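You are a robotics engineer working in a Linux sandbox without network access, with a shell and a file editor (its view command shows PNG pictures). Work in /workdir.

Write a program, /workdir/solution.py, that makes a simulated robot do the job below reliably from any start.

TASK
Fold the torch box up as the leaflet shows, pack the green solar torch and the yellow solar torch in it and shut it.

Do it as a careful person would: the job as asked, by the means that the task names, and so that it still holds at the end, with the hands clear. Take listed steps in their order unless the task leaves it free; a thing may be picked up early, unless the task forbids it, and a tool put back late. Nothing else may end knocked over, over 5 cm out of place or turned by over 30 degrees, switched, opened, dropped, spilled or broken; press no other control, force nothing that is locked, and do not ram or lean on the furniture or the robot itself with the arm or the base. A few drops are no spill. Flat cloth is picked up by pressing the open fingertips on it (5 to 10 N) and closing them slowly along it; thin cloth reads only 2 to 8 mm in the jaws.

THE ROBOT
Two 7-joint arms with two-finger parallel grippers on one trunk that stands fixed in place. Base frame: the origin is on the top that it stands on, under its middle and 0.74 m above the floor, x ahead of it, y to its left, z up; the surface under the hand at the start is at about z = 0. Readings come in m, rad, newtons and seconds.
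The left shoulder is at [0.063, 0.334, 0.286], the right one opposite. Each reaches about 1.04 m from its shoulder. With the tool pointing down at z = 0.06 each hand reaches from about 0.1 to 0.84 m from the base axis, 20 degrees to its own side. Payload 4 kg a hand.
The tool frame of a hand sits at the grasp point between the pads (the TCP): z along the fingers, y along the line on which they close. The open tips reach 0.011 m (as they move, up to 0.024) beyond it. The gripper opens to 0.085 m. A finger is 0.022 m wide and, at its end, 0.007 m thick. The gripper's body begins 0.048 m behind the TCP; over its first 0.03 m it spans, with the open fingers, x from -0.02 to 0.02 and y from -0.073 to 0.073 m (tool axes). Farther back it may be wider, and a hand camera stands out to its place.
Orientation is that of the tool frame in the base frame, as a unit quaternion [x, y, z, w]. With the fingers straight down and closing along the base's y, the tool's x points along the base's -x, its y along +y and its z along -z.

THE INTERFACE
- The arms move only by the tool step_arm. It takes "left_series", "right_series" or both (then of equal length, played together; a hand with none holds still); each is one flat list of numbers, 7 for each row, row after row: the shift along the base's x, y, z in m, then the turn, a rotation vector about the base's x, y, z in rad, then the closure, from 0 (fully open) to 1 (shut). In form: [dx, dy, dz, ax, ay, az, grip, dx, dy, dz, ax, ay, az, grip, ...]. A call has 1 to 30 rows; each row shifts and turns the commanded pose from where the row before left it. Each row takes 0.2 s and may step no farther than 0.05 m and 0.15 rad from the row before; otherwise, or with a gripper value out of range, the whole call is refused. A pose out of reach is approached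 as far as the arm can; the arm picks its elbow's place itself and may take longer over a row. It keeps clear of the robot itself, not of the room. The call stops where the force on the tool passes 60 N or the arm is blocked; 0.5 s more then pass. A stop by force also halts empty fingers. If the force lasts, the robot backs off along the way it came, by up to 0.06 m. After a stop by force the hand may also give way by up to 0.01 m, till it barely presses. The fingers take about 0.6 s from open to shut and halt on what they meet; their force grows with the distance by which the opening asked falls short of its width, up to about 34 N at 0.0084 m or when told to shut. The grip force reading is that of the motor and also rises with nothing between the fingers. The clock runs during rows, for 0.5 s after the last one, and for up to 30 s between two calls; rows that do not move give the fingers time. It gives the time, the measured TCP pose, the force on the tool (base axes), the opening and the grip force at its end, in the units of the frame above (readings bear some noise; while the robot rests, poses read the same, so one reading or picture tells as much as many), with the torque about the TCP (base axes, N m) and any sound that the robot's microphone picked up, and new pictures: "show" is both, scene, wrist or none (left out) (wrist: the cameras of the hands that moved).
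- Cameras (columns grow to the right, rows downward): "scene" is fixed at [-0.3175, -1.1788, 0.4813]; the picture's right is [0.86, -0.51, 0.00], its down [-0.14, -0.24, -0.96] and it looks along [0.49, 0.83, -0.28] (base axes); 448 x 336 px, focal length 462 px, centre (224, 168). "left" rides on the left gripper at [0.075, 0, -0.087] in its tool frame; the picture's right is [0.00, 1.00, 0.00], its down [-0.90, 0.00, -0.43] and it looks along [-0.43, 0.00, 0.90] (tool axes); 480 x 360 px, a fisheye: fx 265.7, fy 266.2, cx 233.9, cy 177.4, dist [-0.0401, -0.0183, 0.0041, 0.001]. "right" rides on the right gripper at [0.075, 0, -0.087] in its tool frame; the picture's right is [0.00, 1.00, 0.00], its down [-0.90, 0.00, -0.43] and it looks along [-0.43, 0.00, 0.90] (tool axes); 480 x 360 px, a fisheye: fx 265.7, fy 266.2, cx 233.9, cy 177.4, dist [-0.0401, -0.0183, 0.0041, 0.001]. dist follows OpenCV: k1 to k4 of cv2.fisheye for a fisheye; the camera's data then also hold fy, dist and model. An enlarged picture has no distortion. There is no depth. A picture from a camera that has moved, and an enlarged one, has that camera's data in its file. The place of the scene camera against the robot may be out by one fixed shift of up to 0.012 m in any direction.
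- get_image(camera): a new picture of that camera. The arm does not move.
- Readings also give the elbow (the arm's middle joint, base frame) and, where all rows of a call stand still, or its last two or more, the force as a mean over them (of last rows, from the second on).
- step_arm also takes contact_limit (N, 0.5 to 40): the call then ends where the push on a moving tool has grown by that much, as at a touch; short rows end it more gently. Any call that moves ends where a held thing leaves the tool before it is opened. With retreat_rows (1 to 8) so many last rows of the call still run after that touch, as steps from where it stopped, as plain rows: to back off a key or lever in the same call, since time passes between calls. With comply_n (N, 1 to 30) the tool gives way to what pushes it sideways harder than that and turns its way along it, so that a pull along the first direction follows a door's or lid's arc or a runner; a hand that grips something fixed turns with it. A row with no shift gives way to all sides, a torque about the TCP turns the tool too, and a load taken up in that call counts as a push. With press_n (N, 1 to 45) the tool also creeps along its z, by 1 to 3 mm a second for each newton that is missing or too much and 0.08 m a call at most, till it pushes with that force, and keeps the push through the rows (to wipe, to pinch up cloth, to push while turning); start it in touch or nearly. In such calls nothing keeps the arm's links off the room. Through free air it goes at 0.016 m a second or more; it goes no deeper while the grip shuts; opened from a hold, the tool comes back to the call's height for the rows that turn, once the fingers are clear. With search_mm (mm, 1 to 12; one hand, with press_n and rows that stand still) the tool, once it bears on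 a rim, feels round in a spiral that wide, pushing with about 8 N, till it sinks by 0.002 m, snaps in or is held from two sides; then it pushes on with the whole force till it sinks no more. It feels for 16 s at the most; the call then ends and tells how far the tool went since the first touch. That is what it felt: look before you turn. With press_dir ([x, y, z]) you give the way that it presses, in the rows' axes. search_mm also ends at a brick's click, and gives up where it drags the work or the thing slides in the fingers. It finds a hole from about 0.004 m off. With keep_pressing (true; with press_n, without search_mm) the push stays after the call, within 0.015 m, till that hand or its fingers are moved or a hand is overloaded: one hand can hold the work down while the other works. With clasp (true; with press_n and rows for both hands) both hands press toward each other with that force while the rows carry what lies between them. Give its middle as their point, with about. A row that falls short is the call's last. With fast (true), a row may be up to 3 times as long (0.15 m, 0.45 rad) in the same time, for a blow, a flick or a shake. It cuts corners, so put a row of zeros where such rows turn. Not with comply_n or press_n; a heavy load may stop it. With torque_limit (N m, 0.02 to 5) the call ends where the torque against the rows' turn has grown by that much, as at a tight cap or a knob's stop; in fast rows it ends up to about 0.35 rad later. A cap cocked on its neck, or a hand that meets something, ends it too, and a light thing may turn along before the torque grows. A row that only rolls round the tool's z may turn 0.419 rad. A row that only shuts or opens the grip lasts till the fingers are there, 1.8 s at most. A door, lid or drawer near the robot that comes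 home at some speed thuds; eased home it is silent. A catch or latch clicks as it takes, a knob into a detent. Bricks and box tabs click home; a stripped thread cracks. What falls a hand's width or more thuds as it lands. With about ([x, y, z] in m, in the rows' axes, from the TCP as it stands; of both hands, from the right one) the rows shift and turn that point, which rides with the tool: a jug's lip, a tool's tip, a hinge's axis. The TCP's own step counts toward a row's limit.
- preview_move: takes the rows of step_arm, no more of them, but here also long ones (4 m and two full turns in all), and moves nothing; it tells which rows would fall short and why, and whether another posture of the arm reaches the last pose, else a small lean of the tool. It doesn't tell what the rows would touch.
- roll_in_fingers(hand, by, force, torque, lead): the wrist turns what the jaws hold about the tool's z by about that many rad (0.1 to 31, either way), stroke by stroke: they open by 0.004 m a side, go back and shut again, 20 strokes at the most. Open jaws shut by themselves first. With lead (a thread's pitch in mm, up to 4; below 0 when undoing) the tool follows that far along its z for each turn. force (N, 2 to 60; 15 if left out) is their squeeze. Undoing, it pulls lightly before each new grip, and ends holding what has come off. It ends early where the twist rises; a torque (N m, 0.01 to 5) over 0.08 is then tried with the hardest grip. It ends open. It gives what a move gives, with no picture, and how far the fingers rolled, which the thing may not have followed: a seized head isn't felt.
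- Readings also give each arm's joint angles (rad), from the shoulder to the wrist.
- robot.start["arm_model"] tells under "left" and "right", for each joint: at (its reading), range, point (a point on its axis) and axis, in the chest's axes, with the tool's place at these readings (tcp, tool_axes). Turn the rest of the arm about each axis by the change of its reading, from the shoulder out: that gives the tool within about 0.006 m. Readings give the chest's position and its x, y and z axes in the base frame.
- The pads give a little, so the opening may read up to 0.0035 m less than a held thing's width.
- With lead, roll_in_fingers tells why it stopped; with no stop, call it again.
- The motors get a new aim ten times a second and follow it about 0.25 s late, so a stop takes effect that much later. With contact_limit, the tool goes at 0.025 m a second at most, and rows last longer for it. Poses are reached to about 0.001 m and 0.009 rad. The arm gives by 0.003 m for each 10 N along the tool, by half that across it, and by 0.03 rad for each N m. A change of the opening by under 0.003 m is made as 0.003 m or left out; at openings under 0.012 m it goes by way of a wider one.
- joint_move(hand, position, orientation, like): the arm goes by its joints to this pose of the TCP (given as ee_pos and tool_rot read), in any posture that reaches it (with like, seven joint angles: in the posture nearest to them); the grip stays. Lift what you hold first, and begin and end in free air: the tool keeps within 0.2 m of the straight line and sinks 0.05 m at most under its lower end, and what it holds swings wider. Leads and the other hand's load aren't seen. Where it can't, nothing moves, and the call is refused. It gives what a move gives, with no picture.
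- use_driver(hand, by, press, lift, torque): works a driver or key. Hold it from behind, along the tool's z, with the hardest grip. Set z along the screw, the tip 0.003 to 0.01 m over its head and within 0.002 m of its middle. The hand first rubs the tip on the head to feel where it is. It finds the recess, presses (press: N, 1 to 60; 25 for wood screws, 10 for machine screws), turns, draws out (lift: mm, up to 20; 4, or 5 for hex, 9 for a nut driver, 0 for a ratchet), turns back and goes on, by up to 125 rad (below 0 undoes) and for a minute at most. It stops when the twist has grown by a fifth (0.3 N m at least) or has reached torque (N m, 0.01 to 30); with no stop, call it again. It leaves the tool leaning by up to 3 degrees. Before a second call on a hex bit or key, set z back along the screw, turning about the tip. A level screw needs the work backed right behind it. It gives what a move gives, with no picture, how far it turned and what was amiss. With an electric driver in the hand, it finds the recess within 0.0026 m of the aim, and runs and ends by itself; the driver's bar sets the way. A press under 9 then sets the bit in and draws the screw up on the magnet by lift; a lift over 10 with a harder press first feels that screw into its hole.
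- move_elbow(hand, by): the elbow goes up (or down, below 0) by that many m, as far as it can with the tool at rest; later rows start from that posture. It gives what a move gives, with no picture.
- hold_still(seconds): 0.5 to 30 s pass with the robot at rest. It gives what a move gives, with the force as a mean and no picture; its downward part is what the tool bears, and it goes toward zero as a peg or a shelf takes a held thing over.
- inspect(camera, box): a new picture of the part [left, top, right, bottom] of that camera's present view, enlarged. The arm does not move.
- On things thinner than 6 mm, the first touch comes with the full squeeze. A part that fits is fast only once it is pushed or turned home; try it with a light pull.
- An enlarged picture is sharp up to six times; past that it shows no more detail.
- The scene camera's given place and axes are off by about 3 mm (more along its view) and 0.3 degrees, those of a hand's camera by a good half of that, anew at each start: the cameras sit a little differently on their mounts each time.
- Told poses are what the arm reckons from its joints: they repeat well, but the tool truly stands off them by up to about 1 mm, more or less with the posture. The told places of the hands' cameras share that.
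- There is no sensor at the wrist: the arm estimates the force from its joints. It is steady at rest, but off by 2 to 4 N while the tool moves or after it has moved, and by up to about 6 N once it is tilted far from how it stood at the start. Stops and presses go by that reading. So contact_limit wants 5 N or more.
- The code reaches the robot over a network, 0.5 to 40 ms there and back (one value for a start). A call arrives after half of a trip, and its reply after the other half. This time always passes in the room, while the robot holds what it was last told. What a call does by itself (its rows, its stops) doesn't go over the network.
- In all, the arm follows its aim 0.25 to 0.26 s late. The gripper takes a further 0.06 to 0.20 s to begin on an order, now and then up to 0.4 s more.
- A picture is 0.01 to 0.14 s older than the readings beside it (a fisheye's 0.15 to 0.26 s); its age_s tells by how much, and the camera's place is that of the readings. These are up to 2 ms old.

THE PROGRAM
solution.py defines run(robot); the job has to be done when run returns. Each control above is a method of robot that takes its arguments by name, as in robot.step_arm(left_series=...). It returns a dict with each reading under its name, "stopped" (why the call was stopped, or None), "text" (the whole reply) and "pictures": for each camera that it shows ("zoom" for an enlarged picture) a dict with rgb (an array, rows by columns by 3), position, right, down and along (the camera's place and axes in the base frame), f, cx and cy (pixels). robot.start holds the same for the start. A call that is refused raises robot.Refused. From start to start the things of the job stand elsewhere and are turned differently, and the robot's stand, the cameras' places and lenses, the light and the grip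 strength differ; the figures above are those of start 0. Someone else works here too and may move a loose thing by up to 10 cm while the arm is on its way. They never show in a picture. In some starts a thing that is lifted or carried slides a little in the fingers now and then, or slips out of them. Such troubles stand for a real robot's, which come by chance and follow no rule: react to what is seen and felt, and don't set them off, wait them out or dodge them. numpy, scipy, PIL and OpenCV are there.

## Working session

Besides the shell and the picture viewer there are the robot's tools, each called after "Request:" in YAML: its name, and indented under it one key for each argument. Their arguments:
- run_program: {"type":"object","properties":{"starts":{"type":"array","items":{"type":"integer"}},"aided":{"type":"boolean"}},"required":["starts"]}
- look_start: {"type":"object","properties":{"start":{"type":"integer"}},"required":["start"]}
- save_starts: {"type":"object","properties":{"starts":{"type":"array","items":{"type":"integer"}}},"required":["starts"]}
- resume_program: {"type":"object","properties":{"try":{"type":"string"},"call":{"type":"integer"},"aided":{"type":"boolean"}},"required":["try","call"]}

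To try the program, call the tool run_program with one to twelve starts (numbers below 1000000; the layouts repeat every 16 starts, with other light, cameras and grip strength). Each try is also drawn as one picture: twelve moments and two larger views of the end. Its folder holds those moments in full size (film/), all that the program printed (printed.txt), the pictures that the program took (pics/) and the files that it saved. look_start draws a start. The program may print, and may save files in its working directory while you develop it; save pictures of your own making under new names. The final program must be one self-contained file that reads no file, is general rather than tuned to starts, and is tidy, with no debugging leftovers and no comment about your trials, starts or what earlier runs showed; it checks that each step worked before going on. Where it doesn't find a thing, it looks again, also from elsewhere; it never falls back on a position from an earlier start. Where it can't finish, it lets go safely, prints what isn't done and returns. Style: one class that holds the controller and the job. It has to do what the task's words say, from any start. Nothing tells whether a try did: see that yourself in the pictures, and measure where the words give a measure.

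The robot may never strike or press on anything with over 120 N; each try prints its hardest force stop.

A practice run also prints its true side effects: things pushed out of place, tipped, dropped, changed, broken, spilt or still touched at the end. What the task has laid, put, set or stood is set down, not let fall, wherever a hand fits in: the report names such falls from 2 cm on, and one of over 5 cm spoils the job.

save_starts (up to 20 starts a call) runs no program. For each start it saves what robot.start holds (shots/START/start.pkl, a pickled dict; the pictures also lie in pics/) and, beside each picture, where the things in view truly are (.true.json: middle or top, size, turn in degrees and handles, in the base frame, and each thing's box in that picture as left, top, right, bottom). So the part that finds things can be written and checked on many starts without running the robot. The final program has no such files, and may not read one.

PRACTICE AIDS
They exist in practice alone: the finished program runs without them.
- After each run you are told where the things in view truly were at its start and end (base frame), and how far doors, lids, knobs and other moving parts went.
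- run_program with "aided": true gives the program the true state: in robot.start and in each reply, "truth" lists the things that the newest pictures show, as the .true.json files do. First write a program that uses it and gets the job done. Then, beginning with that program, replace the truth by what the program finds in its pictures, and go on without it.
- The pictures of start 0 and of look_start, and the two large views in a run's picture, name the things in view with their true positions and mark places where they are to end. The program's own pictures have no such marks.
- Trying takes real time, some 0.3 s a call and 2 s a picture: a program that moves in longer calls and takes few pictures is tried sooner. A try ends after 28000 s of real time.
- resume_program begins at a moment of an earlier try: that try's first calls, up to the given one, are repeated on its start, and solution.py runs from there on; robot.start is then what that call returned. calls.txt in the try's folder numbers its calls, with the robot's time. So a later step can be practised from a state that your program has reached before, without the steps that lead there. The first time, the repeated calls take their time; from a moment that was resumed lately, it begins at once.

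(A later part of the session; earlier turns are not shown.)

```bash
cd /workdir; cat src/b_motion.py src/c_look.py
```

```text
class TorchPacker:
    def __init__(self, robot):
        self.robot, self.reading = robot, robot.start
        self.aim = {hand: self.pose(hand) for hand in HANDS}
        self.grip = {hand: float(np.clip(1 - self.width(hand) / OPENING, 0, 1)) for hand in HANDS}
        self.shoulder = {hand: np.r_[robot.start["arm_model"][hand]["point"][0][:2], robot.start["chest position"][2]]
                         for hand in HANDS}
        self.column = {hand: balls(self.shoulder[hand] * [1, 1, 0], self.shoulder[hand], 0.05, 7) for hand in HANDS}
        self.post = np.vstack([[[0, 0, 0.0, 0.052], [0, 0, 0.035, 0.05]],
                               balls([0.052, 0, 0.11], [-0.08, 0, 0.11], 0.025, 6),
                               balls([0, 0, 0.1], [-0.12, 0, 0.85], 0.022, 22)])
        self.mount = {hand: np.zeros(6) for hand in HANDS}
        self.camera = {}
        self.holding = dict.fromkeys(HANDS)
        self.box, self.torches, self.packed = None, [], []
        self.table = None
        self.leaflet, self.footprint = cKDTree(np.zeros((0, 3))), np.zeros((0, 4))
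        self.outcomes = [{}]
        self.attempt = self.clicks = 0
        self.wary = True

    # ------------------------------------------------------------------ readings and rows

    def pose(self, hand):
        return (np.array(self.reading[hand + "_ee_pos"]),
                Rotation.from_quat(self.reading[hand + "_tool_rot"]).as_matrix())

    def width(self, hand):
        return self.reading[hand + "_grip_width"]

    def force(self, hand):
        return np.array(self.reading[hand + "_ft_force"])

    def call(self, name, **arguments):
        try:
            reply = getattr(self.robot, name)(**arguments)
        except self.robot.Refused as refusal:
            raise Trouble(f"the robot refused {name}: {refusal}") from refusal
        if "left_ee_pos" in reply:
            self.reading = reply
        self.clicks += sum(line.count("click") for line in reply["text"].splitlines() if line.startswith("heard"))
        return reply

    def divided(self, hand, keys, step, swing):
        """A key for each row on the way through the keys: (position, axes) or (position, axes, grip), None for no change."""
        path = [(*self.aim[hand], self.grip[hand])]
        for key in keys:
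            position, axes, grip = path[-1]
            shift = np.zeros(3) if key[0] is None else key[0] - position
            spin = np.zeros(3) if key[1] is None else Rotation.from_matrix(key[1] @ axes.T).as_rotvec()
            closing = key[2] - grip if len(key) > 2 else 0.0
            count = int(np.ceil(max(np.linalg.norm(shift) / step, np.linalg.norm(spin) / swing, 0.5) - 1e-6))
            path += [(position + part * shift, cv2.Rodrigues(part * spin)[0] @ axes, grip + part * closing)
                     for part in np.arange(1, count + 1) / count]
        return path[1:]

    def move(self, hand, keys, step=0.04, swing=0.14, rest=0, **options):
        """Play the keys. Tells whether the call ended at a touch that was asked for."""
        path = self.divided(hand, [*keys, *[(None, None)] * rest], step, swing)
        while path:
            part, path = path[:30], path[30:]
            rows = [[*(b[0] - a[0]), *Rotation.from_matrix(b[1] @ a[1].T).as_rotvec(), np.clip(b[2], 0, 1)]
                    for a, b in zip([self.aim[hand], *part], part)]
            reply = self.call("step_arm", **{hand + "_series": np.ravel(rows).tolist()}, **options)
            stop = reply["stopped"] or ("short of its aim" if "out of reach" in reply["text"] else "")
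            row = re.search(r"row (\d+)", stop)
            done = min(int(row[1]), len(part)) - 1 if row else len(part) - 1
            self.aim[hand], self.grip[hand] = self.pose(hand) if stop else part[done][:2], part[done][2]
            if "as much as was asked" in stop:
                return True
            if "left the tool" in stop and not self.holding[hand]:
                path = self.divided(hand, part[done + 1:] + path or part[-1:], step, swing)
            elif stop:
                raise Trouble(f"the {hand} hand was {stop}")
        return False

    def shift(self, hand, by, **options):
        return self.move(hand, [(self.aim[hand][0] + by, None)], **options)

    def lower(self, hand, *keys):
        """Go down to a pose at which nothing should be in the way."""
        if self.move(hand, keys, contact_limit=12):
            raise Trouble(f"something is in the way of the {hand} hand")

    def set_grip(self, hand, grip):
        self.move(hand, [(None, None, grip)], rest=2)

    def take_hold(self, hand, what, *grips):
        self.holding[hand] = what
        self.move(hand, [(None, None, grip) for grip in grips], rest=3)

    def release(self, hand, grip):
        self.set_grip(hand, grip)
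        self.holding[hand] = None

    def wait(self, seconds):
        self.call("hold_still", seconds=seconds)

    # ------------------------------------------------------------------ the arms' own shape

    def posture(self, hand, positions, axes):
        """For each pose, with the elbow up: the elbow, the last joint's roll and the slack to the joints' ends."""
        offset = positions - WRIST * axes[..., 2] - self.shoulder[hand]
        span, line = np.linalg.norm(offset, axis=-1), unit(offset)
        reach = np.clip(span, 0.2, 0.73)[..., None]
        foot = (UPPER_ARM ** 2 - FOREARM ** 2 + reach ** 2) / (2 * reach)
        elbow = foot * line + np.sqrt(UPPER_ARM ** 2 - foot ** 2) * unit(UP - line[..., 2:] * line)
        wrist_bend = np.arccos(np.clip((unit(offset - elbow) * axes[..., 2]).sum(-1), -1, 1))
        camera = axes[..., 0] + axes[..., 2, :1] * (axes[..., 2] - UP) / (1 - axes[..., 2, 2:])
        roll = np.radians(wrap(bearing(camera) - bearing(line)))
        slack = np.min([span - 0.243, 0.72 - span, 0.1 * (2.0 - wrist_bend), 0.1 * (2.85 - abs(roll)),
                        0.1 * (2.8 - abs(np.radians(bearing(line)))), np.linalg.norm(offset[..., :2], axis=-1) - 0.14], axis=0)
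        return self.shoulder[hand] + elbow, roll, slack

    def arm(self, hand, positions, axes, grips, elbows):
        """For each pose, the balls of the arm and then those of the hand."""
        wrists, grips = positions - WRIST * axes[..., 2], np.asarray(grips)[..., None]
        local = np.stack(np.broadcast_arrays(HAND[:, 0], HAND[:, 1] + HAND[:, 2] * (1 - grips) * OPENING,
                                             HAND[:, 3] + HAND[:, 4] * grips), axis=-1)
        centres = positions[..., None, :] + local @ np.swapaxes(axes, -1, -2)
        return np.concatenate([balls(self.shoulder[hand] + 0 * elbows, elbows, 0.052, 9), balls(elbows, wrists, 0.05, 7),
                               balls(wrists, positions - 0.165 * axes[..., 2], 0.046, 4),
                               np.concatenate([centres, 0 * centres[..., :1] + HAND[:, 5:]], axis=-1)], axis=-2)

    def shape(self, hand, keys, chained=True):
        """For each key, the balls that the arm fills and its room to its own ends and to what stands fixed."""
        positions, axes, grips = (np.array(part) for part in zip(*keys))
        elbows, roll, slack = self.posture(hand, positions, axes)
        if chained:
            slack[1:][abs(np.diff(roll)) > np.pi] = -1.0
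        filled = self.arm(hand, positions, axes, grips, elbows)
        columns = np.minimum(gap(filled[:, ARM_BALLS - 4:], self.column[hand]), gap(filled, self.column[other(hand)]))
        round_post = np.maximum(positions[:, 0] + 0.05, positions[:, 1] * np.sign(self.shoulder[hand][1]))
        return filled, np.min([slack, columns - 0.006, gap(filled, self.post), clearance(filled, self.leaflet), round_post], axis=0)

    def standing(self, hand):
        """The balls that the arm fills now."""
        return self.arm(hand, *self.pose(hand), self.grip[hand], np.array(self.reading[hand + "_elbow"]))

    def fixtures(self):
        return np.vstack([self.post, *self.column.values()])

    # ------------------------------------------------------------------ ways through the air

    def sweep(self, hand, points, first_axes, last_axes):
        """Poses along a polyline; the hand spins the way that its last joint has room for."""
        points = np.array(points)
        run = np.r_[0, np.cumsum(np.linalg.norm(np.diff(points, axis=0), axis=1) + 1e-6)]
        leans, rolls = [], []
        for point, axes in ((points[0], first_axes), (points[-1], last_axes)):
            leans.append(unit(np.cross(-UP, axes[:, 2])) * np.arccos(np.clip(-axes[2, 2], -1, 1)))
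            wrist, tool = (bearing(point - back * axes[:, 2] - self.shoulder[hand]) for back in (WRIST, 0))
            rolls.append(wrap(bearing(cv2.Rodrigues(-leans[-1])[0] @ axes[:, 0]) - wrist) + wrap(wrist - tool))
        count = int(np.ceil(max(run[-1] / 0.04, abs(rolls[1] - rolls[0]) / 15,
                                np.linalg.norm(leans[1] - leans[0]) / 0.12, 1)))
        poses = []
        for part in np.arange(1, count + 1) / count:
            point = np.array([np.interp(part * run[-1], run, points[:, i]) for i in range(3)])
            camera = heading(bearing(point - self.shoulder[hand]) + rolls[0] + part * (rolls[1] - rolls[0]))
            poses.append((point, cv2.Rodrigues(leans[0] + part * (leans[1] - leans[0]))[0] @ downward(camera)))
        return poses

    def route(self, hand, start, goal, obstacle, load=None):
        """The shortest way up, across and down from one key to another that clears the other arm's balls, or None.

        load holds the points of what the hand carries, in the tool's axes; that stays over the table."""
        things, obstacle = cKDTree(self.things()), obstacle + BERTH
        ends, slack = self.shape(hand, [start, goal], chained=False)
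        wanted = min(0.02, slack.min() - 0.004, gap(ends + BERTH, obstacle).min() - 0.004)
        ways = []
        for height in (0.12, 0.17, 0.23, 0.29, 0.35):
            first, last = (np.r_[end[0][:2], max(end[0][2], height)] for end in (start, goal))
            angles = np.linspace(*(bearing(p - self.shoulder[hand]) for p in (first, last)), 7)[1:-1]
            ways.append([first, last])
            ways += [[first, np.array([x, y, (first[2] + last[2]) / 2]), last]
                     for x, y in itertools.product((0.12, 0.2, 0.28, 0.36, 0.44), np.arange(-0.6, 0.61, 0.1))]
            ways += [[first, *(self.shoulder[hand] * [1, 1, 0] + radius * heading(a) + UP * first[2] for a in angles), last]
                     for radius in (0.27, 0.31, 0.36)]
        ways.sort(key=lambda way: np.linalg.norm(np.diff([start[0], *way, goal[0]], axis=0), axis=1).sum())
        best, best_room = None, min(0.0, wanted - 0.004)
        for way in ways:
            air = [(way[0], start[1], start[2])] + [(*pose, goal[2]) for pose in self.sweep(hand, way, start[1], goal[1])]
            filled, slack = self.shape(hand, air + [goal])
            room = min(slack.min(), gap(filled + BERTH, obstacle).min(), clearance(filled[:-1], things).min() + wanted - 0.02)
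            if load is not None and room > best_room:
                borne = specks(np.vstack([position + load @ axes.T for position, axes, _ in air]))
                middles = borne[:, :3].reshape(len(air), -1, 3).mean(1)
                support = self.support(middles)
                room = min(room, gap(borne, np.vstack([obstacle, self.fixtures()])) + 0.01,
                           clearance(borne, things), clearance(borne, self.leaflet),
                           max(0.03 + support.min() - min(0.05, support[0], support[-1]), 0.008))
            if room >= wanted:
                return air + [goal]
            if room > best_room:
                best, best_room = air + [goal], room
        return best

    def travel(self, hand, position, axes, grip=None, load=None):
        """Bring the hand through the air to a pose that is itself in the air, in legs after which the elbow catches up."""
        self.aim[hand] = self.pose(hand)
        goal = np.array(position, float), axes, self.grip[hand] if grip is None else grip
        keys = self.route(hand, (*self.aim[hand], self.grip[hand]), goal, self.standing(other(hand)), load)
        if keys is None:
            raise Trouble(f"there is no clear way for the {hand} hand")
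        low = position[2] < 0.2
        swings = [bearing(key[0] - self.shoulder[hand]) for key in keys[:len(keys) - low]]
        legs = np.cumsum(abs(np.diff(swings, prepend=swings[0]))) // 40
        for leg in np.unique(legs):
            self.move(hand, [keys[i] for i in np.flatnonzero(legs == leg)], step=0.045 if load is None else 0.03, swing=0.148)
            self.raise_elbow(hand)
        if low:
            self.lower(hand, goal)
        if np.linalg.norm(self.pose(hand)[0] - position) > 0.002:
            self.aim[hand] = self.pose(hand)
            self.move(hand, [goal], step=0.02)
        self.raise_elbow(hand)

    def raise_elbow(self, hand):
        if np.linalg.norm(self.posture(hand, *self.aim[hand])[0] - self.reading[hand + "_elbow"]) > 0.04:
            self.call("move_elbow", hand=hand, by=0.3)

    def home(self, hand):
        side = np.sign(self.shoulder[hand][1])
        return self.shoulder[hand] * [1, 1, 0] + 0.38 * heading(50 * side) + 0.22 * UP, downward(heading(50 * side)), 1.0

    def go_home(self, hand):
        if np.linalg.norm(self.pose(hand)[0] - self.home(hand)[0]) > 0.01:
            if self.route(hand, (*self.pose(hand), self.grip[hand]), self.home(hand), self.standing(other(hand))) is None:
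                self.travel(other(hand), *self.home(other(hand)))
            self.travel(hand, *self.home(hand))
        if abs(self.reading[hand + "_joint angles"][2]) > 0.5:
            with contextlib.suppress(Trouble):
                self.straighten(hand, *self.home(hand)[:2])

    def straighten(self, hand, position, axes):
        like = [-np.radians(50), 0.2, 0, 1.8, 0, 1.3, 0]
        self.call("joint_move", hand=hand, position=[float(x) for x in position],
                  orientation=Rotation.from_matrix(axes).as_quat().tolist(), like=like)
        self.aim[hand] = self.pose(hand)

    def unwind(self, hand):
        """From any posture, bring an arm to its own side with the elbow up and the camera outward."""
        x, y, _ = self.aim[hand][0]
        self.move(hand, [((x, y, 0.36), None), ((min(x, 0.38), y, 0.36), None, 1.0)])
        position, axes, _ = self.home(hand)
        self.straighten(hand, position + 0.1 * UP, axes)

    # ------------------------------------------------------------------ looking

    def screen(self, hand, own):
        """The balls that may hide things from a hand's camera, given those of its own arm."""
        return np.vstack([np.vstack([self.fixtures(), self.standing(other(hand)), own[:ARM_BALLS]]) + [0, 0, 0, 0.008],
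                          own[ARM_BALLS + 3:]])

    def view(self, hand):
        self.move(hand, [(None, None)], rest=1)
        picture = self.call("get_image", camera=hand)["pictures"][hand]
        view = remounted({"hand": hand, "position": np.array(picture["position"]), "dist": list(picture["dist"]),
                          "axes": np.column_stack([picture["right"], picture["down"], picture["along"]]),
                          "centre": np.array([picture["cx"], picture["cy"]]),
                          "focal": np.array([picture["f"], picture["fy"]])}, self.mount[hand])
        position, axes = self.pose(hand)
        self.camera[hand] = {**view, "position": (view["position"] - position) @ axes, "axes": axes.T @ view["axes"]}
        height, width = picture["rgb"].shape[:2]
        pixels = np.stack(np.meshgrid(np.arange(0.5, width, 2), np.arange(0.5, height, 2)), axis=-1)
        covered = hidden(view["position"], rays(view, pixels), self.screen(hand, self.standing(hand)))
        return {**view, **colour_maps(picture["rgb"], covered.repeat(2, 0).repeat(2, 1)[:height, :width])}

    def look(self, spot, targets, before=()):
        """A view from above the spot that shows as many of the targets as can be, from elsewhere than before."""
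        options = []
        for hand, angle, dx, dy in itertools.product(HANDS, range(0, 360, 90), (0, 0.06, -0.06, 0.12), (0, 0.08, -0.08, 0.16, -0.16)):
            camera, way = self.camera[hand], heading(self.box["yaw"] + angle)
            axes, eye = downward(way, 10, -way), spot * [1, 1, 0] + 0.02 * way + [dx, dy, 0.39]
            key = eye - axes @ camera["position"], axes, 1.0
            filled, slack = self.shape(hand, [key])
            if min(slack[0], gap(filled[0], self.shape(other(hand), [self.home(other(hand))])[0][0])) < 0.015:
                continue
            pixels = project({**camera, "position": eye, "axes": axes @ camera["axes"]}, targets)
            shown = (abs(pixels - camera["centre"]) < camera["centre"] - 8).all(1)
            shown &= ~hidden(eye, unit(targets - eye), np.vstack([self.fixtures(), filled[0, :ARM_BALLS], filled[0, ARM_BALLS + 3:]]))
            again = sum(view["hand"] == hand and view["axes"][:, 0] @ axes[:, 1] > 0.7 for view in before)
            options.append((shown.mean() - np.hypot(dx, dy) - again - 0.15 * np.linalg.norm(key[0] - self.pose(hand)[0]), hand, key))
        if not options:
            raise Trouble("no hand can look there")
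        _, hand, key = max(options, key=lambda option: option[0])
        self.go_home(other(hand))
        self.travel(hand, *key)
        return self.view(hand)

    def overview(self, stations):
        """Views from high stations, each given for the left hand as x, y and the camera's heading."""
        views = []
        for hand in HANDS:
            side = np.sign(self.shoulder[hand][1])
            self.go_home(other(hand))
            for x, y, camera in stations:
                key = np.array([x, side * y, 0.33]), downward(heading(side * camera)), 1.0
                if self.shape(hand, [key])[1][0] > 0.01:
                    self.travel(hand, *key)
                    views.append(self.view(hand))
        return views

    def survey(self):
        """Find the table, the blank, the leaflet and the torches, and correct the cameras' mounts on the blank."""
        views = []
        for stations in (NEAR_STATIONS, FAR_STATIONS):
            views += self.overview(stations)
            chart = charted(views)
            self.table = settle([chart], "table", table_faces, [{"x": 0, "y": 0, "yaw": yaw} for yaw in (0, 60, 120)], 0.08, 0.001)
            self.find_leaflet(chart, views)
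            card = chart["cells"][(chart["card"] > 0) & (self.support(chart["cells"]) > 0)]
            x, y, _ = np.median(card, axis=0) if len(card) else np.zeros(3)
            box = settle([chart], "card", card_faces, [{"x": x, "y": y, "yaw": yaw} for yaw in range(0, 360, 30)], 0.04, 0.002)
            if agreement([chart], "card", card_faces(box))[0] > 0.92:
                self.box, mount = fit_card(views, box, POSE_SPREAD, 0.0015)
                self.mount = {hand: self.mount[hand] + mount[hand] for hand in HANDS}
                views = [remounted(view, mount[view["hand"]]) for view in views]
                self.torches = self.search_torches(views)
                if len(self.torches) == 2:
                    return
        raise Trouble("the torches are not both in sight" if self.box else "the blank is not in sight")

    def support(self, points):
        """How far inside the table's edge the points lie."""
        return (TABLE_HALF - abs((points[..., :3] - place(self.table)) @ turn(UP, self.table["yaw"])[:, :2])).min(axis=-1)

    def find_leaflet(self, chart, views):
        paper = cv2.morphologyEx((chart["paper"] > 0).astype(np.uint8), cv2.MORPH_OPEN, np.ones((3, 3))) > 0
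        points = chart["cells"][paper & (self.support(chart["cells"]) > 0.01)]
        if len(points) > 300:
            x, y, _ = np.median(points, axis=0)
            starts = [{"x": x, "y": y, "yaw": self.table["yaw"] + yaw} for yaw in range(0, 360, 90)]
            faces = leaflet_faces(settle(views, "paper", leaflet_faces, starts, 0.04, 0.002))
            self.leaflet, self.footprint = cKDTree(covering(faces, 12)), specks(faces[0][::2] * [1, 1, 0])

    def search_torches(self, views):
        """The torches that the views show on the table, at most two, the greener one first."""
        chart = charted(views)
        coloured = (chart["torch"] > 0) & (self.support(chart["cells"]) > 0.005)
        count, labels = cv2.connectedComponents(cv2.morphologyEx(coloured.astype(np.uint8), cv2.MORPH_CLOSE, np.ones((7, 7))))
        blobs = sorted((chart["cells"][labels == label] for label in range(1, count)), key=len, reverse=True)
        found = []
        for blob in [blob for blob in blobs if len(blob) > 40][:5] * 2:
            near = [view for view in views if (sample(view["torch"], project(view, blob[None, ::5] + 0.02 * UP)) > 0).any()]
            if len(found) < 2 and near:
                spots = blob[len(blob) // 8::len(blob) // 4]
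                starts = [{"x": x, "y": y, "yaw": yaw} for x, y, _ in spots for yaw in range(0, 360, 60)]
                torch = settle(near, "torch", torch_faces, starts, 0.03, 0.003)
                share, pixels = agreement(near, "torch", torch_faces(torch))
                if share > 0.85 and pixels > 500 and self.support(place(torch)) > 0.01:
                    found.append((-overlap(near, "green", torch_faces(torch)) / pixels, torch))
                    views = [{**view, "torch": np.where(silhouette(view, torch_faces(torch)), np.int8(-1), view["torch"])}
                             for view in views]
        return [torch for _, torch in sorted(found, key=lambda pair: pair[0])]

    def see_box(self, v=0.04):
        """Look at the box anew, from above v: where it is, which of the outcomes came about, and how its panels stand."""
        def likeliest(pose):
            return max(({**guess, **pose} for guess in guesses),
                       key=lambda b: overlap(views, "card", card_faces(b)) + 100 * ({**guesses[0], **pose} == b))

        views, guesses = [], [{**self.box, **outcome} for outcome in self.outcomes]
        creases = [name for name in ("back wall", "lid") if name in self.outcomes[0]]
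        for again in range(3):
            views.append(self.look(self.at(0, v), np.vstack(card_faces(guesses[0]))[::4], views))
            starts = [{**guess, "x": guess["x"] + dx, "y": guess["y"] + dy} for guess in (guesses[0], likeliest({}))
                      for dx, dy in itertools.product((0, -0.07, 0.07)[:1 + 2 * again], repeat=2)]
            box = settle(views, "card", card_faces, starts, 0.02, 0.002)
            box = settle(views, "card", card_faces, [likeliest({key: box[key] for key in POSE_SPREAD})], 0.016, 0.002, creases)
            box = fit_card(views, box, {**POSE_SPREAD, **self.loose(box)})[0]
            share, pixels = agreement(views, "card", card_faces(box))
            if share > 0.92 and pixels > 8000 and strays(views, card_faces(box)) < 0.12 * pixels:
                self.box, self.outcomes = box, [{}]
                return views
        raise Trouble("the box does not look as it should")

    @staticmethod
    def loose(box):
        """The creases whose angle may differ from what was last known, and by how many degrees."""
        locked = box.get("inner wall") == 90
        spreads = {}
        for name in panels():
            if box.get(name) and not (name.endswith("ear") and box[name] > 45) and name not in ("wall top", "inner wall"):
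                spreads[name] = 0.7 if locked and (name.endswith("side") or name == "front wall") else 4.0
        return spreads

    def check_box(self, hand):
        """With a hand about to go down: make sure that nobody has moved the box."""
        if self.wary:
            views = [self.view(hand)]
            box = settle(views, "card", card_faces, [self.box], 0.032, 0.004)
            gain = overlap(views, "card", card_faces(box)) - overlap(views, "card", card_faces(self.box))
            if gain > 3000 and np.linalg.norm(place(box) - place(self.box)) > 0.01:
                self.wary = False
                raise Trouble("the box is not where it was")

    def sort_torches(self, torches):
        """Tell the torches that are yet to be packed from those that are: one alone has to leave room for the other."""
        self.torches, self.packed = [], []
        local = [(torch_points(torch) - place(self.box)) @ turn(UP, self.box["yaw"]) for torch in torches]
        within = [self.angle("inner wall") == 90 and (abs(points[:, :2]) < [SIDE_U + 0.004, END_V + 0.004]).all() for points in local]
        for torch, points, inside in zip(torches, local, within):
            if inside and (all(within) or points[:, 1].max() < 0.02 or points[:, 1].min() > 0.004):
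                self.packed.append((points[:, 1].mean(), wrap(torch["yaw"] - self.box["yaw"])))
            else:
                self.torches.append(torch)

    def see_torches(self):
        """Find both torches anew, from above where they were or else from all round."""
        views = [self.look(place(torch), torch_points(torch)) for torch in self.torches]
        views.append(self.look(place(self.box), card_faces(self.box)[0], views))
        for stations in ((), NEAR_STATIONS, FAR_STATIONS):
            views += self.overview(stations) if stations else []
            torches = self.search_torches(views)
            if len(torches) == 2:
                return self.sort_torches(torches)
        raise Trouble("the torches are not both in sight")
```

```bash
cd /workdir; cat src/d_plan.py
```

```text
    # ------------------------------------------------------------------ planning a step

    @property
    def across(self):
        return heading(self.box["yaw"])

    @property
    def along(self):
        return heading(self.box["yaw"] + 90)

    @property
    def far(self):
        """The sign of u on the side that is away from the robot."""
        return 1 if self.across[0] > 0 else -1

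    def at(self, u, v, z=0.0):
        return place(self.box) + u * self.across + v * self.along + z * UP

    def angle(self, panel):
        return self.box.get(panel, 0.0)

    def side_point(self, side, v, z):
        """The point at a height z over the middle of the upper part of a standing side."""
        return self.at(side * (SIDE_U + 0.054 * np.cos(np.radians(self.angle(f"{SIDES[side]} side")))), v, z)

    def things(self):
        """Points on the box and on the torches that are not in a hand."""
        lying = [torch_points(torch) for torch in self.torches if not torch.get("held")]
        return np.vstack([np.zeros((0, 3)), *lying, *([covering(card_faces(self.box))] if self.box else [])])

    @contextlib.contextmanager
    def supposing(self, changes):
        box, self.box = self.box, {**self.box, **changes}
        try:
            yield
        finally:
            self.box = box

    def swept(self, states=()):
        """The points that the card fills as it is and in the given states, for the box at the origin."""
        card = np.vstack([covering(card_faces({**self.box, **state, **posed(np.zeros(3))})) for state in [{}, *states]])
        return card[np.unique((card / 0.006).round(), axis=0, return_index=True)[1]]

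    def box_rooms(self, poses, card):
        """For each pose, what the card has to spare to the robot, to the leaflet and to tipping off the table."""
        def room(obstacle, points):
            local = (obstacle[:, :3] - poses[:, None] * [1, 1, 0]) @ spins(poses)
            return clearance(np.dstack([local, 0 * local[..., 0] + obstacle[:, 3]]), cKDTree(points))

        weight = np.array([np.vstack(card_faces({**self.box, **posed(np.zeros(3))})).mean(0), np.zeros(3)])
        return np.column_stack([room(self.fixtures(), card[card[:, 2] > 0.005]) - 0.002,
                                room(self.footprint, card * [1, 1, 0]) - 0.01,
                                self.support(carried(weight, poses)).min(1) - 0.035])

    def passable(self, poses):
        """Which of the poses the box can be slid through: those with room, or with as much as it has now."""
        rooms = self.box_rooms(np.vstack([pose_of(self.box), poses]), self.swept())
        return (rooms[1:] > np.minimum(rooms[0], 0) - 0.002).all(1)

    def pins(self, spots):
        """The ways (cost, key) to hold the card down at one of the spots (cost, u, v)."""
        leans = [(0, UP)] + [(25, heading(self.box["yaw"] + way)) for way in range(0, 360, 45)]
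        tools = [(0.0001 * lean[0], downward(heading(self.box["yaw"] + camera), *lean))
                 for camera in range(0, 360, 90) for lean in leans]
        spots = [(cost, self.at(u, v, CARD)) for cost, u, v in spots if self.support(self.at(u, v)) > 0.02]
        return [(cost + extra, (point + abs(axes[2, :2]) @ [PAD_HALF, PAD_THICK] * UP - TIP * axes[:, 2], axes, 1.0))
                for cost, point in spots for extra, axes in tools]

    def backstops(self):
        """The ways (cost, key) to stand the shut fingertips behind the upright back wall."""
        tools = [(0.0001 * abs(way - 90), downward(heading(self.box["yaw"] + camera), lean, heading(self.box["yaw"] + way)))
                 for camera in range(0, 360, 90) for lean, way in ((20, 90), (30, 90), (40, 90), (35, 50), (35, 130))]
        return [(cost + 0.1 * abs(u), (self.at(u, END_V + 0.0025 + abs(self.along @ axes[:, :2]) @ [PAD_HALF, PAD_THICK], 0.03)
                                       - TIP * axes[:, 2], axes, 1.0)) for u in (0, -0.03, 0.03, -0.06, 0.06) for cost, axes in tools]

    def stands(self, hand, helps, card):
        """Those of the helps (cost, key) that a hand has room for, the best first."""
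        if not helps:
            return []
        costs, keys = zip(*helps)
        filled, slack = self.shape(hand, keys, chained=False)
        slack = np.minimum(slack, self.shape(hand, [(p + HOVER * UP, axes, 1.0) for p, axes, _ in keys], chained=False)[1])
        slack[slack > 0] = np.minimum(slack[slack > 0], clearance(filled[slack > 0], card) + 0.01)
        order = np.argsort(costs - np.minimum(slack, AMPLE))
        return [(slack[i], costs[i], keys[i], filled[i] + BERTH) for i in order if slack[i] > SCANT]

    def share(self, strokes, helps=None, card=None, joins=0.0, chained=True, hands=HANDS):
        """The plan with the most room: a hand, one of the strokes (cost, keys, details), and one of the helps for the other.

        The helper stays at home till the share joins of the stroke is done. card holds the points that the card will fill."""
        best, best_score, entry = None, -1.0, None
        chance = np.random.default_rng(self.attempt)
        for hand in hands:
            resting = self.shape(other(hand), [self.home(other(hand))])[0][0] + BERTH
            partners = None if helps else [(AMPLE, 0.0, None, resting)]
            for cost, keys, details in strokes:
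                cost += chance.uniform(0, 0.003 * self.attempt)
                if AMPLE - cost <= best_score:
                    continue
                spread = [keys[i] for i in np.unique(np.linspace(0, len(keys) - 1, 14).round().astype(int))]
                filled, slack = self.shape(hand, [(keys[0][0] + HOVER * UP, *keys[0][1:])] + spread, chained)
                early, late = (part.reshape(-1, 4) for part in np.split(filled + BERTH, [int(joins * len(filled))]))
                slack = min(slack.min(), AMPLE, gap(resting, early) if joins else AMPLE)
                if slack <= SCANT or slack - cost <= best_score:
                    continue
                if partners is None:
                    partners = self.stands(other(hand), helps(), cKDTree(card[(card[:, 2] > 0.012) & (joins == 0)]))
                for pin_slack, pin_cost, pin, pin_filled in partners:
                    if min(pin_slack, AMPLE) - pin_cost - cost <= best_score:
                        break
                    room = min(slack, pin_slack, gap(pin_filled, late))
                    if room > SCANT and room - pin_cost - cost > best_score:
                        best = Plan(room, hand, details, pin, np.vstack([early, late, pin_filled]))
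                        best_score, entry = room - pin_cost - cost, keys[int(joins * len(keys))]
        if best and helps:
            (first, waits), (second, comes) = [(other(best.hand), best.pin), (best.hand, entry)][::-1 if joins else 1]
            if self.route(second, self.home(second), comes, self.shape(first, [waits])[0][0]) is None:
                return self.share(strokes, helps, card, joins, chained, [hand for hand in hands if hand != best.hand])
        return best

    def station(self, favourite):
        """The pose square to the robot at a given x, and shifted by a given amount the way that the lid points."""
        way = np.sign(self.along[1])
        return {"x": favourite[0], "y": way * favourite[1], "yaw": 90 - 90 * way}

    def places(self, favourite):
        """Poses for the box, first those that are near the favourite one and need little turning."""
        changes = np.mgrid[-0.3:0.07:0.015, -0.42:0.43:0.03, -180:180:12].reshape(3, -1).T
        poses = pose_of(self.station(favourite)) + changes
        return poses[np.argsort(np.hypot(changes[:, 0], 0.6 * changes[:, 1]) + 0.002 * np.minimum(abs(changes[:, 2]), 36)
                                + 0.0005 * abs(wrap(poses[:, 2] - self.box["yaw"])))]

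    def handles(self):
        """The ways to take a standing side, clear of the head of a packed torch: the side, v and the camera's way."""
        return [(side, v, facing) for side, v, facing in itertools.product(SIDES, (0, -0.045, 0.045), (1, -1))
                if self.angle(f"{SIDES[side]} side") > 42
                and not any(abs(v - lying) < 0.042 and side * heading(spin)[0] > 0 for lying, spin in self.packed)]

    def dragging_stroke(self, handle, poses):
        side, v, facing = handle
        outward, angle = np.array([side, 0, 0]), self.angle(f"{SIDES[side]} side")
        point = [side * SIDE_U, v, 0] + (WALL - 0.024 + TIP) * raised(outward, angle)
        tool = downward(np.array([0, facing, 0]), 90 - angle, outward)
        return [(position, axes, 0.55) for position, axes in zip(carried(point[None], poses)[:, 0], spins(poses) @ tool)]

    def plan_drag(self, poses):
        """A way to slide the box through the poses by one of its standing sides, or None."""
        strokes = [(0.05 * abs(handle[1]), self.dragging_stroke(handle, poses), (handle, poses)) for handle in self.handles()]
        plan = self.share(strokes) if self.passable(poses).all() else None
        return plan and plan._replace(filled=np.vstack([plan.filled, specks(np.vstack(carried(self.swept()[::2], poses)))]))

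    def drag_map(self):
        """A grid of poses round that of the box, and for each hand and handle the least effort of dragging it there."""
        cells = np.mgrid[-14:15, -18:19, -15:15]
        poses = pose_of(self.box) + GRID * cells.reshape(3, -1).T
        passable = (poses[:, 0] < 0.42) & (abs(poses[:, 1]) < 0.4)
        passable[passable] = self.passable(poses[passable])
        free = np.tile(passable, (2 * len(self.handles()), 1))
        for row, (hand, handle) in zip(free, itertools.product(HANDS, self.handles())):
            row[passable] = self.shape(hand, self.dragging_stroke(handle, poses[passable]), chained=False)[1] > 0.008
        free = free.reshape(-1, *cells[0].shape)
        efforts, before = np.where(free & ~cells.any(0), 0, np.inf), None
        while not np.array_equal(efforts, before):
            stepped = minimum_filter(efforts, (1, 3, 3, 3), mode=("nearest", "nearest", "nearest", "wrap")) + 1
            efforts, before = np.where(free, np.minimum(np.minimum(efforts, stepped), efforts.min(0) + REGRASP), np.inf), efforts
        return poses, efforts.reshape(len(efforts), -1)

    def detour(self, goal, poses, efforts):
        """The legs, each a row of poses, along which a drag map leads to the goal; none if it does not."""
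        def cheapest(effort, beside):
            effort = effort + 0.01 * np.linalg.norm(grid_steps(poses, pose_of(self.box)), axis=1)
            return np.where(grid_steps(poses, beside).max(1) < 1.01, effort, np.inf)

        ends = cheapest(efforts.min(0) + 2 * grid_steps(poses, goal).max(1), goal)
        if np.isinf(ends.min()):
            return []
        cell = ends.argmin()
        way, legs = efforts[:, cell].argmin(), [[poses[cell], goal]]
        while efforts[way, cell] > 0:
            if efforts[way, cell] == efforts[:, cell].min() + REGRASP:
                way = efforts[:, cell].argmin()
                legs.insert(0, [poses[cell]])
            cell = cheapest(efforts[way], poses[cell]).argmin()
            legs[0].insert(0, poses[cell])
        return [np.array(leg) for leg in legs]

    def plan_drags(self, goal, drag_map):
        """One straight drag to the goal, or else several round what is in the way; none if neither will do."""
        here = pose_of(self.box)
        drags = [self.plan_drag(np.linspace(here, [*goal[:2], here[2] + wrap(goal[2] - here[2])], 14))]
        if not all(drags):
            drags = [self.plan_drag(leg) for leg in self.detour(goal, *drag_map())]
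        return drags if all(drags) else []

    def prepare(self, strokes, helps, states, favourite, joins=0.0):
        """Plan a step in which the card goes through the states; first move the box and the torches if need be."""
        def plans_at(poses):
            for pose in poses[(self.box_rooms(poses, card[card[:, 2] > 0.005]) > 0).all(1)]:
                with self.supposing(posed(pose)):
                    points = carried(card, pose[None])[0]
                    found = self.share(strokes(), helps, points, joins)
                if found:
                    yield found._replace(filled=np.vstack([found.filled, specks(points)])), pose

        wanted = 0.012
        for _ in range(6):
            card, drags, drag_map = self.swept(states), [], functools.cache(self.drag_map)
            plan, _ = next(plans_at(pose_of(self.box)[None]), (None, None))
            if self.handles() and not (plan and plan.room > wanted):
                patience = 25
                for option, pose in plans_at(self.places(favourite)):
                    if option.room > (plan.room + 0.003 if plan else 0) and (way := self.plan_drags(pose, drag_map)):
                        plan, drags = option, way
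                    patience -= plan is not None
                    if plan and plan.room > 0.016 or not patience:
                        break
            if plan is None:
                raise Cramped("there is no place where the hands can do this")
            filled = np.vstack([part.filled for part in (plan, *drags)])
            filled = filled[filled[:, 2] - filled[:, 3] < 0.08]
            blocking = [torch for torch in self.torches if clearance(filled, cKDTree(torch_points(torch))) < 0.012]
            if not blocking and not drags:
                return plan
            for torch in blocking:
                self.park(torch, filled)
            for drag in drags:
                if grid_steps(drag.stroke[1][:1], pose_of(self.box)).max() < 0.75:
                    self.drag(drag.hand, *drag.stroke)
                    wanted = SCANT
        raise Trouble("the box does not stay where it is put")
```

```bash
cd /workdir; sed -n 1,280p src/e_steps.py
```

```text
    # ------------------------------------------------------------------ handling the card

    def approach(self, hand, key, grip):
        """Bring a hand to hover over a key while the other one is at home."""
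        self.go_home(other(hand))
        self.travel(hand, key[0] + HOVER * UP, key[1], grip)
        self.check_box(hand)

    def pin(self, plan, wanted=0.008):
        """Hold the card down with the shut fingertips of the hand that does not fold; its lag tells how hard."""
        hand = other(plan.hand)
        self.approach(hand, plan.pin, 1.0)
        self.lower(hand, (plan.pin[0] + 0.006 * UP, None))
        lag = -0.005
        for _ in range(4):
            self.shift(hand, (lag - wanted) * UP, step=0.004)
            lag = self.pose(hand)[0][2] - self.aim[hand][0][2]
            if lag > wanted - 0.0014:
                return
        raise Trouble("the card is not pinned")

    def unpin(self, plan):
        self.shift(other(plan.hand), 0.025 * UP, step=0.012)

    def pinch(self, hand, key):
        self.approach(hand, (key[0] - HOVER * (key[1][:, 2] + UP), key[1]), 0.55)
        self.nip(hand, key)

    def nip(self, hand, key):
        self.lower(hand, key[:2])
        self.take_hold(hand, "card", 0.75, 0.9, 1.0)

    def drag(self, hand, handle, poses):
        """Take a side between the fingers and slide the box through the poses."""
        first, *keys = self.dragging_stroke(handle, np.vstack([pose_of(self.box), poses]))
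        self.pinch(hand, first)
        self.outcomes = [posed(poses[-1])]
        self.move(hand, [(p + 0.001 * UP, axes) for p, axes, _ in keys] + [keys[-1][:2]], step=0.015, swing=0.05)
        self.box, self.outcomes = {**self.box, **posed(poses[-1])}, [{}]
        self.release(hand, 0.65)
        self.shift(hand, -0.05 * keys[-1][1][:, 2], step=0.02)
        self.see_box()

    @staticmethod
    def leading(point, inward, camera):
        """The key that puts the leading edge of the shut fingertips at the point."""
        axes = downward(camera)
        return point - axes @ [np.sign(camera @ inward) * PAD_HALF, 0, TIP], axes, 1.0

    def prying_stroke(self, hinge, outward, length, camera, angle=38):
        """Push on the edge of a flat panel, carry it a little way up by friction and let it go.

        None if the finger would catch the table's edge instead."""
        def key(degrees, radius):
            return self.leading(hinge + radius * raised(outward, degrees) - depth * UP, -outward, camera)

        margin = self.support(hinge + length * outward)
        if -0.012 < margin < 0.018:
            return None
        depth = 0.0015 if margin > 0 else 0.003
        return ([key(0, length + 0.008)], [key(a, length - 0.003) for a in np.linspace(0, angle, 9)],
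                [key(angle, length + 0.012), key(0.7 * angle, length + 0.012), key(14, length + 0.012)])

    def pry_up(self, hand, approach, lift, release):
        """Play a prying stroke, fitted to where the edge stops the finger. Returns the edge's offset."""
        inward = unit(lift[0][0] - approach[-1][0])
        self.travel(hand, approach[0][0] + 0.01 * UP, *approach[0][1:])
        self.move(hand, approach, step=0.006)
        reached = -np.inf
        for extra in np.arange(-0.003, 0.0085, 0.0016):
            self.move(hand, [(lift[0][0] + extra * inward, None)], step=0.003)
            before, reached = reached, (self.pose(hand)[0] - lift[0][0]) @ inward
            if extra - reached > (0.0028 if reached - before < 0.0008 else 0.006):
                break
        else:
            raise Trouble("the finger does not feel the edge of the card")
        offset = (reached + 0.003) * inward
        self.move(hand, shifted(lift, offset + 0.0003 * self.attempt * inward), step=0.008)
        self.wait(3)
        self.move(hand, shifted(release, offset), step=0.015)
        return offset

    def get_under(self, plan, pry, keys, lifted):
        """Pin the card and bring the finger to the first key, prying the panel up unless it is lifted already."""
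        if not lifted:
            return shifted(keys, self.pry_up(plan.hand, *pry))
        self.travel(plan.hand, keys[0][0] + 0.01 * UP, *keys[0][1:])
        return keys

    def folding_stroke(self, hinge, outward, length, angle, camera):
        """Come under the lifted edge, walk the panel upright, then fold it over by its back."""
        points = [hinge + (length + 0.01) * outward + 0.003 * UP]
        for a in [*np.arange(16, 90, 7.0), *np.arange(90, angle, 10.0), angle]:
            back = hinge + CARD / 2 * raised(outward, a - 90)
            points.append(back + length * raised(outward, a) - 0.001 * outward - (0.015 + back[2]) * UP if a < 90
                          else back + (length - 0.016) * raised(outward, a) + CARD / 2 * UP)
        return [self.leading(point, -outward, camera) for point in points]

    def fold_over(self, panel, hinges, way, length, spots, favourite, angle, outcome):
        """Crease a panel that lies on the table so far that it springs back to where it is wanted.

        hinges are (cost, u, v) on its crease; way is the direction in u and v in which it lies."""
        def strokes():
            outward, found = way[0] * self.across + way[1] * self.along, []
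            for (cost, u, v), facing in itertools.product(hinges, (1, -1)):
                pry = self.prying_stroke(self.at(u, v), outward, length, facing * outward)
                fold = self.folding_stroke(self.at(u, v), outward, length, angle, facing * outward)
                found += [(cost, sum(pry, []) + fold, (pry, fold, outward))] if pry else []
            return found

        plan = self.prepare(strokes, lambda: self.pins(spots), [{panel: a} for a in np.linspace(0, angle, 13)], favourite)
        hand, (pry, fold, outward) = plan.hand, plan.stroke
        self.pin(plan)
        self.outcomes = [outcome] + [{panel: a} for a in (1, 20, 35, 50, 65, 78, 104)]
        fold = self.get_under(plan, pry, fold, self.angle(panel) > 18)
        self.move(hand, fold, step=0.01)
        self.wait(7)
        back = fold[:-int(angle / 20) - 2:-1]
        self.move(hand, back + [(back[-1][0] + 0.015 * outward, None)], step=0.015)
        self.shift(hand, 0.04 * UP)
        self.unpin(plan)
        self.see_box(0.04 + 0.75 * hinges[0][2])

    # ------------------------------------------------------------------ the leaflet's steps

    def raise_side(self, side):
        name = SIDES[side]
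        hinges = [(0.02 * abs(v), side * SIDE_U, v) for v in (0, -0.035, 0.035, -0.068, 0.068)]
        spots = [(0.02 * abs(v) + 0.02 * abs(u), -side * u, v) for u in (0.0, 0.025, 0.05, -0.015) for v in (0, -0.06, 0.06)]
        fold = functools.partial(self.fold_over, f"{name} side", hinges, (side, 0), WALL, spots, TRAY_STATION)
        try:
            fold(163 if self.angle(f"{name} side") > 70 else 160, {f"{name} side": 92, f"{name} front ear": -30, f"{name} back ear": -30})
        except Cramped:
            if self.handles():
                raise
            fold(100, {f"{name} side": 57})

    def fold_ear(self, side, end):
        """Take an ear between the fingers and turn it about its crease into the box."""
        def strokes():
            hinge = self.side_point(side, end * EAR_V, 0.046 + TIP)
            ways = [np.cos(a) * end * self.along - np.sin(a) * side * self.across
                    for a in np.radians(np.linspace(self.angle(ear), 153, 21))]
            options = [[(hinge + 0.042 * way, downward(facing * way), 0.55 if way is ways[0] else 1.0) for way in ways]
                       for facing in (1, -1)]
            return [(0.0, keys, keys) for keys in options]

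        ear = f"{SIDES[side]} {ENDS[end]} ear"
        _, hand, keys, _, _ = self.prepare(strokes, None, [{ear: a} for a in range(0, 150, 30)], TRAY_STATION)
        self.pinch(hand, keys[0])
        self.outcomes = [{ear: a} for a in (87, -30, -10, 10)]
        self.move(hand, keys[1:])
        self.wait(7)
        self.move(hand, keys[:12:-1])
        self.release(hand, 0.75)
        self.shift(hand, 0.04 * UP, step=0.02)
        self.see_box()

    def front_point(self, u, root, roll, reach):
        """A point on the outer face of the inner wall, for given angles of the front wall and of the roll."""
        def way(degrees):
            return raised(-self.along, degrees)

        return (self.at(u, -END_V, CARD / 2) + WALL * way(root) + 0.005 * way(root + roll / 2)
                + reach * way(root + roll) + CARD / 2 * way(root + roll - 90))

    def front_stroke(self, u, first, second, sway):
        """Lift the far edge of the inner wall, push the front wall upright, then roll the wall over."""
        def swayed(axes, part=1.0):
            return turn(np.cross(UP, self.far * self.across), sway * part) @ axes

        def nose(point, lean=0.0, under=0.0):
            axes = swayed(downward(first * self.along, lean, -self.along), (lean / 30) ** 2)
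            return point - axes @ [first * PAD_HALF, 0, TIP - under], axes, 1.0

        def fork(point, lean, opening, offset):
            axes = swayed(downward(second * self.across, lean, -self.along))
            ahead = np.sign(axes[:, 1] @ self.along) * axes[:, 1]
            return point - offset * ahead - tip_reach(opening) * axes[:, 2], axes, 1 - opening / OPENING

        pry = self.prying_stroke(self.at(u, -END_V), -self.along, FRONT, first * self.along, 52)
        lift = [nose(self.at(u, -END_V - FRONT - 0.01, 0.005))]
        lift += [nose(self.front_point(u, root, roll, 0.063), lean, under) for root, roll, lean, under in
                 ((12, 2, 5, 0.023), (17, 6, 18, 0.022), (22, 10, 30, 0.023), (28, 14, 30, 0.026), (35, 16, 30, 0.028))]
        lift += [nose(self.front_point(u, root, 18, 0.037), 30) for root in (45, 55, 65, 75, 85, 90)]
        roll = [fork(self.front_point(u, 90, roll, 0.037), 30, opening, opening / 2 + PAD_THICK)
                for roll, opening in ((30, 0), (35, 0.02), (45, 0.045), (58, 0.045), (70, 0.045))]
        roll += [fork(self.at(u, -END_V - CARD / 2, z), lean, opening, -opening / 2) for z, lean, opening in
                 ((0.054, 30, 0.045), (0.052, 15, 0.045), (0.046, 0, 0.045), (0.032, 0, 0.04),
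                  (0.024, 0, 0.032), (0.02, 0, 0.026), (0.021, 0, 0.02), (0.023, 0, 0.012))]
        if self.angle("inner wall") > 40:
            return [], [], [fork(self.at(u, -END_V - out, z), 30, 0.07, -0.035) for out, z in ((0.06, 0.04), (0.002, 0.05))] + roll[5:]
        return pry, lift, roll

    def lock_tabs(self, hand):
        """Close the fingers lightly on the double wall, easing it up, then push it down till its tabs click."""
        for inward, opening in ((0.0025, 0.003), (0.0, 0.003), (0.0, 0.0), (0.0, 0.0)):
            if self.width(hand) > 0.009:
                self.move(hand, [(self.aim[hand][0] + 0.002 * UP - inward * self.along, None, 1 - opening / OPENING)], rest=2)
        for opening in (0.003,) * 6 + (0.0015,) * 2:
            if not self.clicks and self.width(hand) < 0.009:
                self.move(hand, [(self.aim[hand][0] - 0.003 * UP, None, 1 - opening / OPENING)], step=0.002, rest=1)
        self.set_grip(hand, 0.7)

    def roll_front_wall(self):
        def strokes():
            found = []
            for u, first, second, sway in itertools.product((0, 0.02, -0.02), (1, -1), (1, -1), (0, 12)):
                pry, lift, roll = self.front_stroke(u, first, second, sway)
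                if pry is not None:
                    found.append((0.05 * abs(u) + 0.0004 * sway, sum(pry, []) + lift + roll, (pry, lift, roll)))
            return found

        def state(root, roll):
            return {"front wall": root, "wall top": roll / 2, "inner wall": roll / 2}

        spots = [(0.02 * v, u, v) for u in (0, -0.03, 0.03) for v in (0.02, 0.04, 0.055)]
        states = [state(a, 0) for a in range(15, 90, 15)] + [state(90, a) for a in range(30, 181, 15)]
        plan = self.prepare(strokes, lambda: self.pins(spots), states, TRAY_STATION)
        hand, (pry, lift, roll) = plan.hand, plan.stroke
        self.pin(plan)
        self.outcomes = [state(90, 180)] + [state(*pair) for pair in itertools.product((1, 15, 30, 45, 55), (0, 30, 60, 90, 110))]
        self.clicks = 0
        keys = self.get_under(plan, pry, lift + roll, self.angle("front wall") > 12)
        if lift:
            self.move(hand, keys[:len(lift)], step=0.008, swing=0.07)
            self.wait(3)
        self.move(hand, keys[len(lift):], step=0.012, swing=0.1, rest=1)
        self.lock_tabs(hand)
        self.shift(hand, 0.075 * UP, step=0.02)
        self.unpin(plan)
        self.see_box()

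    def fold_flap(self):
        hinges = [(0.02 * abs(u), u, FLAP_V) for u in (0, -0.035, 0.035, -0.07, 0.07)]
        spots = [(0.0, u, v) for u in (0, -0.04, 0.04, -0.08, 0.08) for v in (0.17, 0.19)]
        self.fold_over("flap", hinges, (0, 1), FLAP, spots, LID_STATION, 100, {"flap": 57})

    def fold_wing(self, side):
        wing = f"{SIDES[side]} wing"
        hinges = [(0.0, side * WING_U, v) for v in (0.228, 0.245, 0.262)]
        spots = [(0.0, -side * u, v) for u in (0, 0.03, 0.06) for v in (0.17, 0.21, 0.25)]
        self.fold_over(wing, hinges, (side, 0), WING, spots, LID_STATION, 160 if self.angle(wing) > 70 else 157, {wing: 92})

    def lid_point(self, u, angles, reach):
        """A point on the outer face of the last panel, for angles of the back wall, the lid and the flap."""
        lengths = (WALL, LID)[:len(angles) - 1] + (reach,)
        return (self.at(u, END_V, CARD / 2) + CARD / 2 * raised(self.along, sum(angles) - 90)
                + sum(length * raised(self.along, a) for length, a in zip(lengths, np.cumsum(angles))))

    def lid_stroke(self, u, facing, sway, slope):
        """Come under the end of the lid and stand the back wall up with it; bend the lid over; tuck the flap in; press.

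        A lid that has been bent before is pushed at its crease instead, so that its wings still clear the ears."""
        def key(angles, reach, lean=0.0, under=0.0, edge=1.0):
            axes = (turn(np.cross(UP, self.far * self.across), sway * max(lean, 0) / 30)
                    @ downward(facing * self.along, lean, self.along))
            return self.lid_point(u, angles, reach) - axes @ [-facing * edge * PAD_HALF, 0, TIP - under], axes, 1.0

        low = [angles for angles in ((2, 9), (8, 12), (13, 14), (19, 14), (26, 14), (33, 14))
               if sum(angles) > self.angle("back wall") + self.angle("lid") - 12 or angles[0] > 15]
        upright = [key(low[0], LID + 0.045, slope, 0.014)]
        upright += [key(angles, LID, slope, min(0.013 + 0.0005 * angles[0], 0.022)) for angles in low]
        upright += [key((back, 14), LID, 30, 0.022) for back in (40, 46)]
        upright += [key(angles, reach, lean) for angles, reach, lean in
                    (((54, 14), 0.135, 30), ((62, 14), 0.13, 30), ((66, 15), 0.1, 30), ((70, 16), 0.07, 30),
                     ((80, 18), 0.07, 27), ((90, 20), 0.07, 18))]
        over = [key((90, 32), 0.07, 8)]
        if self.angle("lid") > 20:
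            backs = np.linspace(self.angle("back wall") - 14, 90, 8)
            upright = [key((back, self.angle("lid")), 0.012, min(130 - 1.3 * back, 30)) for back in backs]
            upright, over = shifted(upright[:1], 0.02 * self.along) + upright, [key((90, 36), 0.04, 8)]
        over += [key((90, lid), reach) for lid, reach in ((42, 0.075), (52, 0.09), (60, 0.11), (62, 0.13), (62, LID))]
        tuck = [key((90, 62), LID, edge=-1.0)]
        tuck += [key((89, 62, 66), depth, edge=-1.0) for depth in (0.012, 0.024, 0.036)]
        tuck += [key(angles, 0.036, lean, edge=-1.0) for angles, lean in
                 (((88, 63, 76), 0), ((87, 64, 86), -5), ((86, 65, 96), -10), ((86, 66, 105), -15),
                  ((86, 71, 104), -15), ((86, 76, 102), -15), ((86, 76, 85), -15))]
        tuck += [key((86, 70), LID + 0.02, -10, edge=-1.0), key((86, 66), LID, edge=0.0)]
        return upright, over, tuck, [key((87, lid), LID - 0.018) for lid in (68, 76, 82, 88, 93.5)]
```

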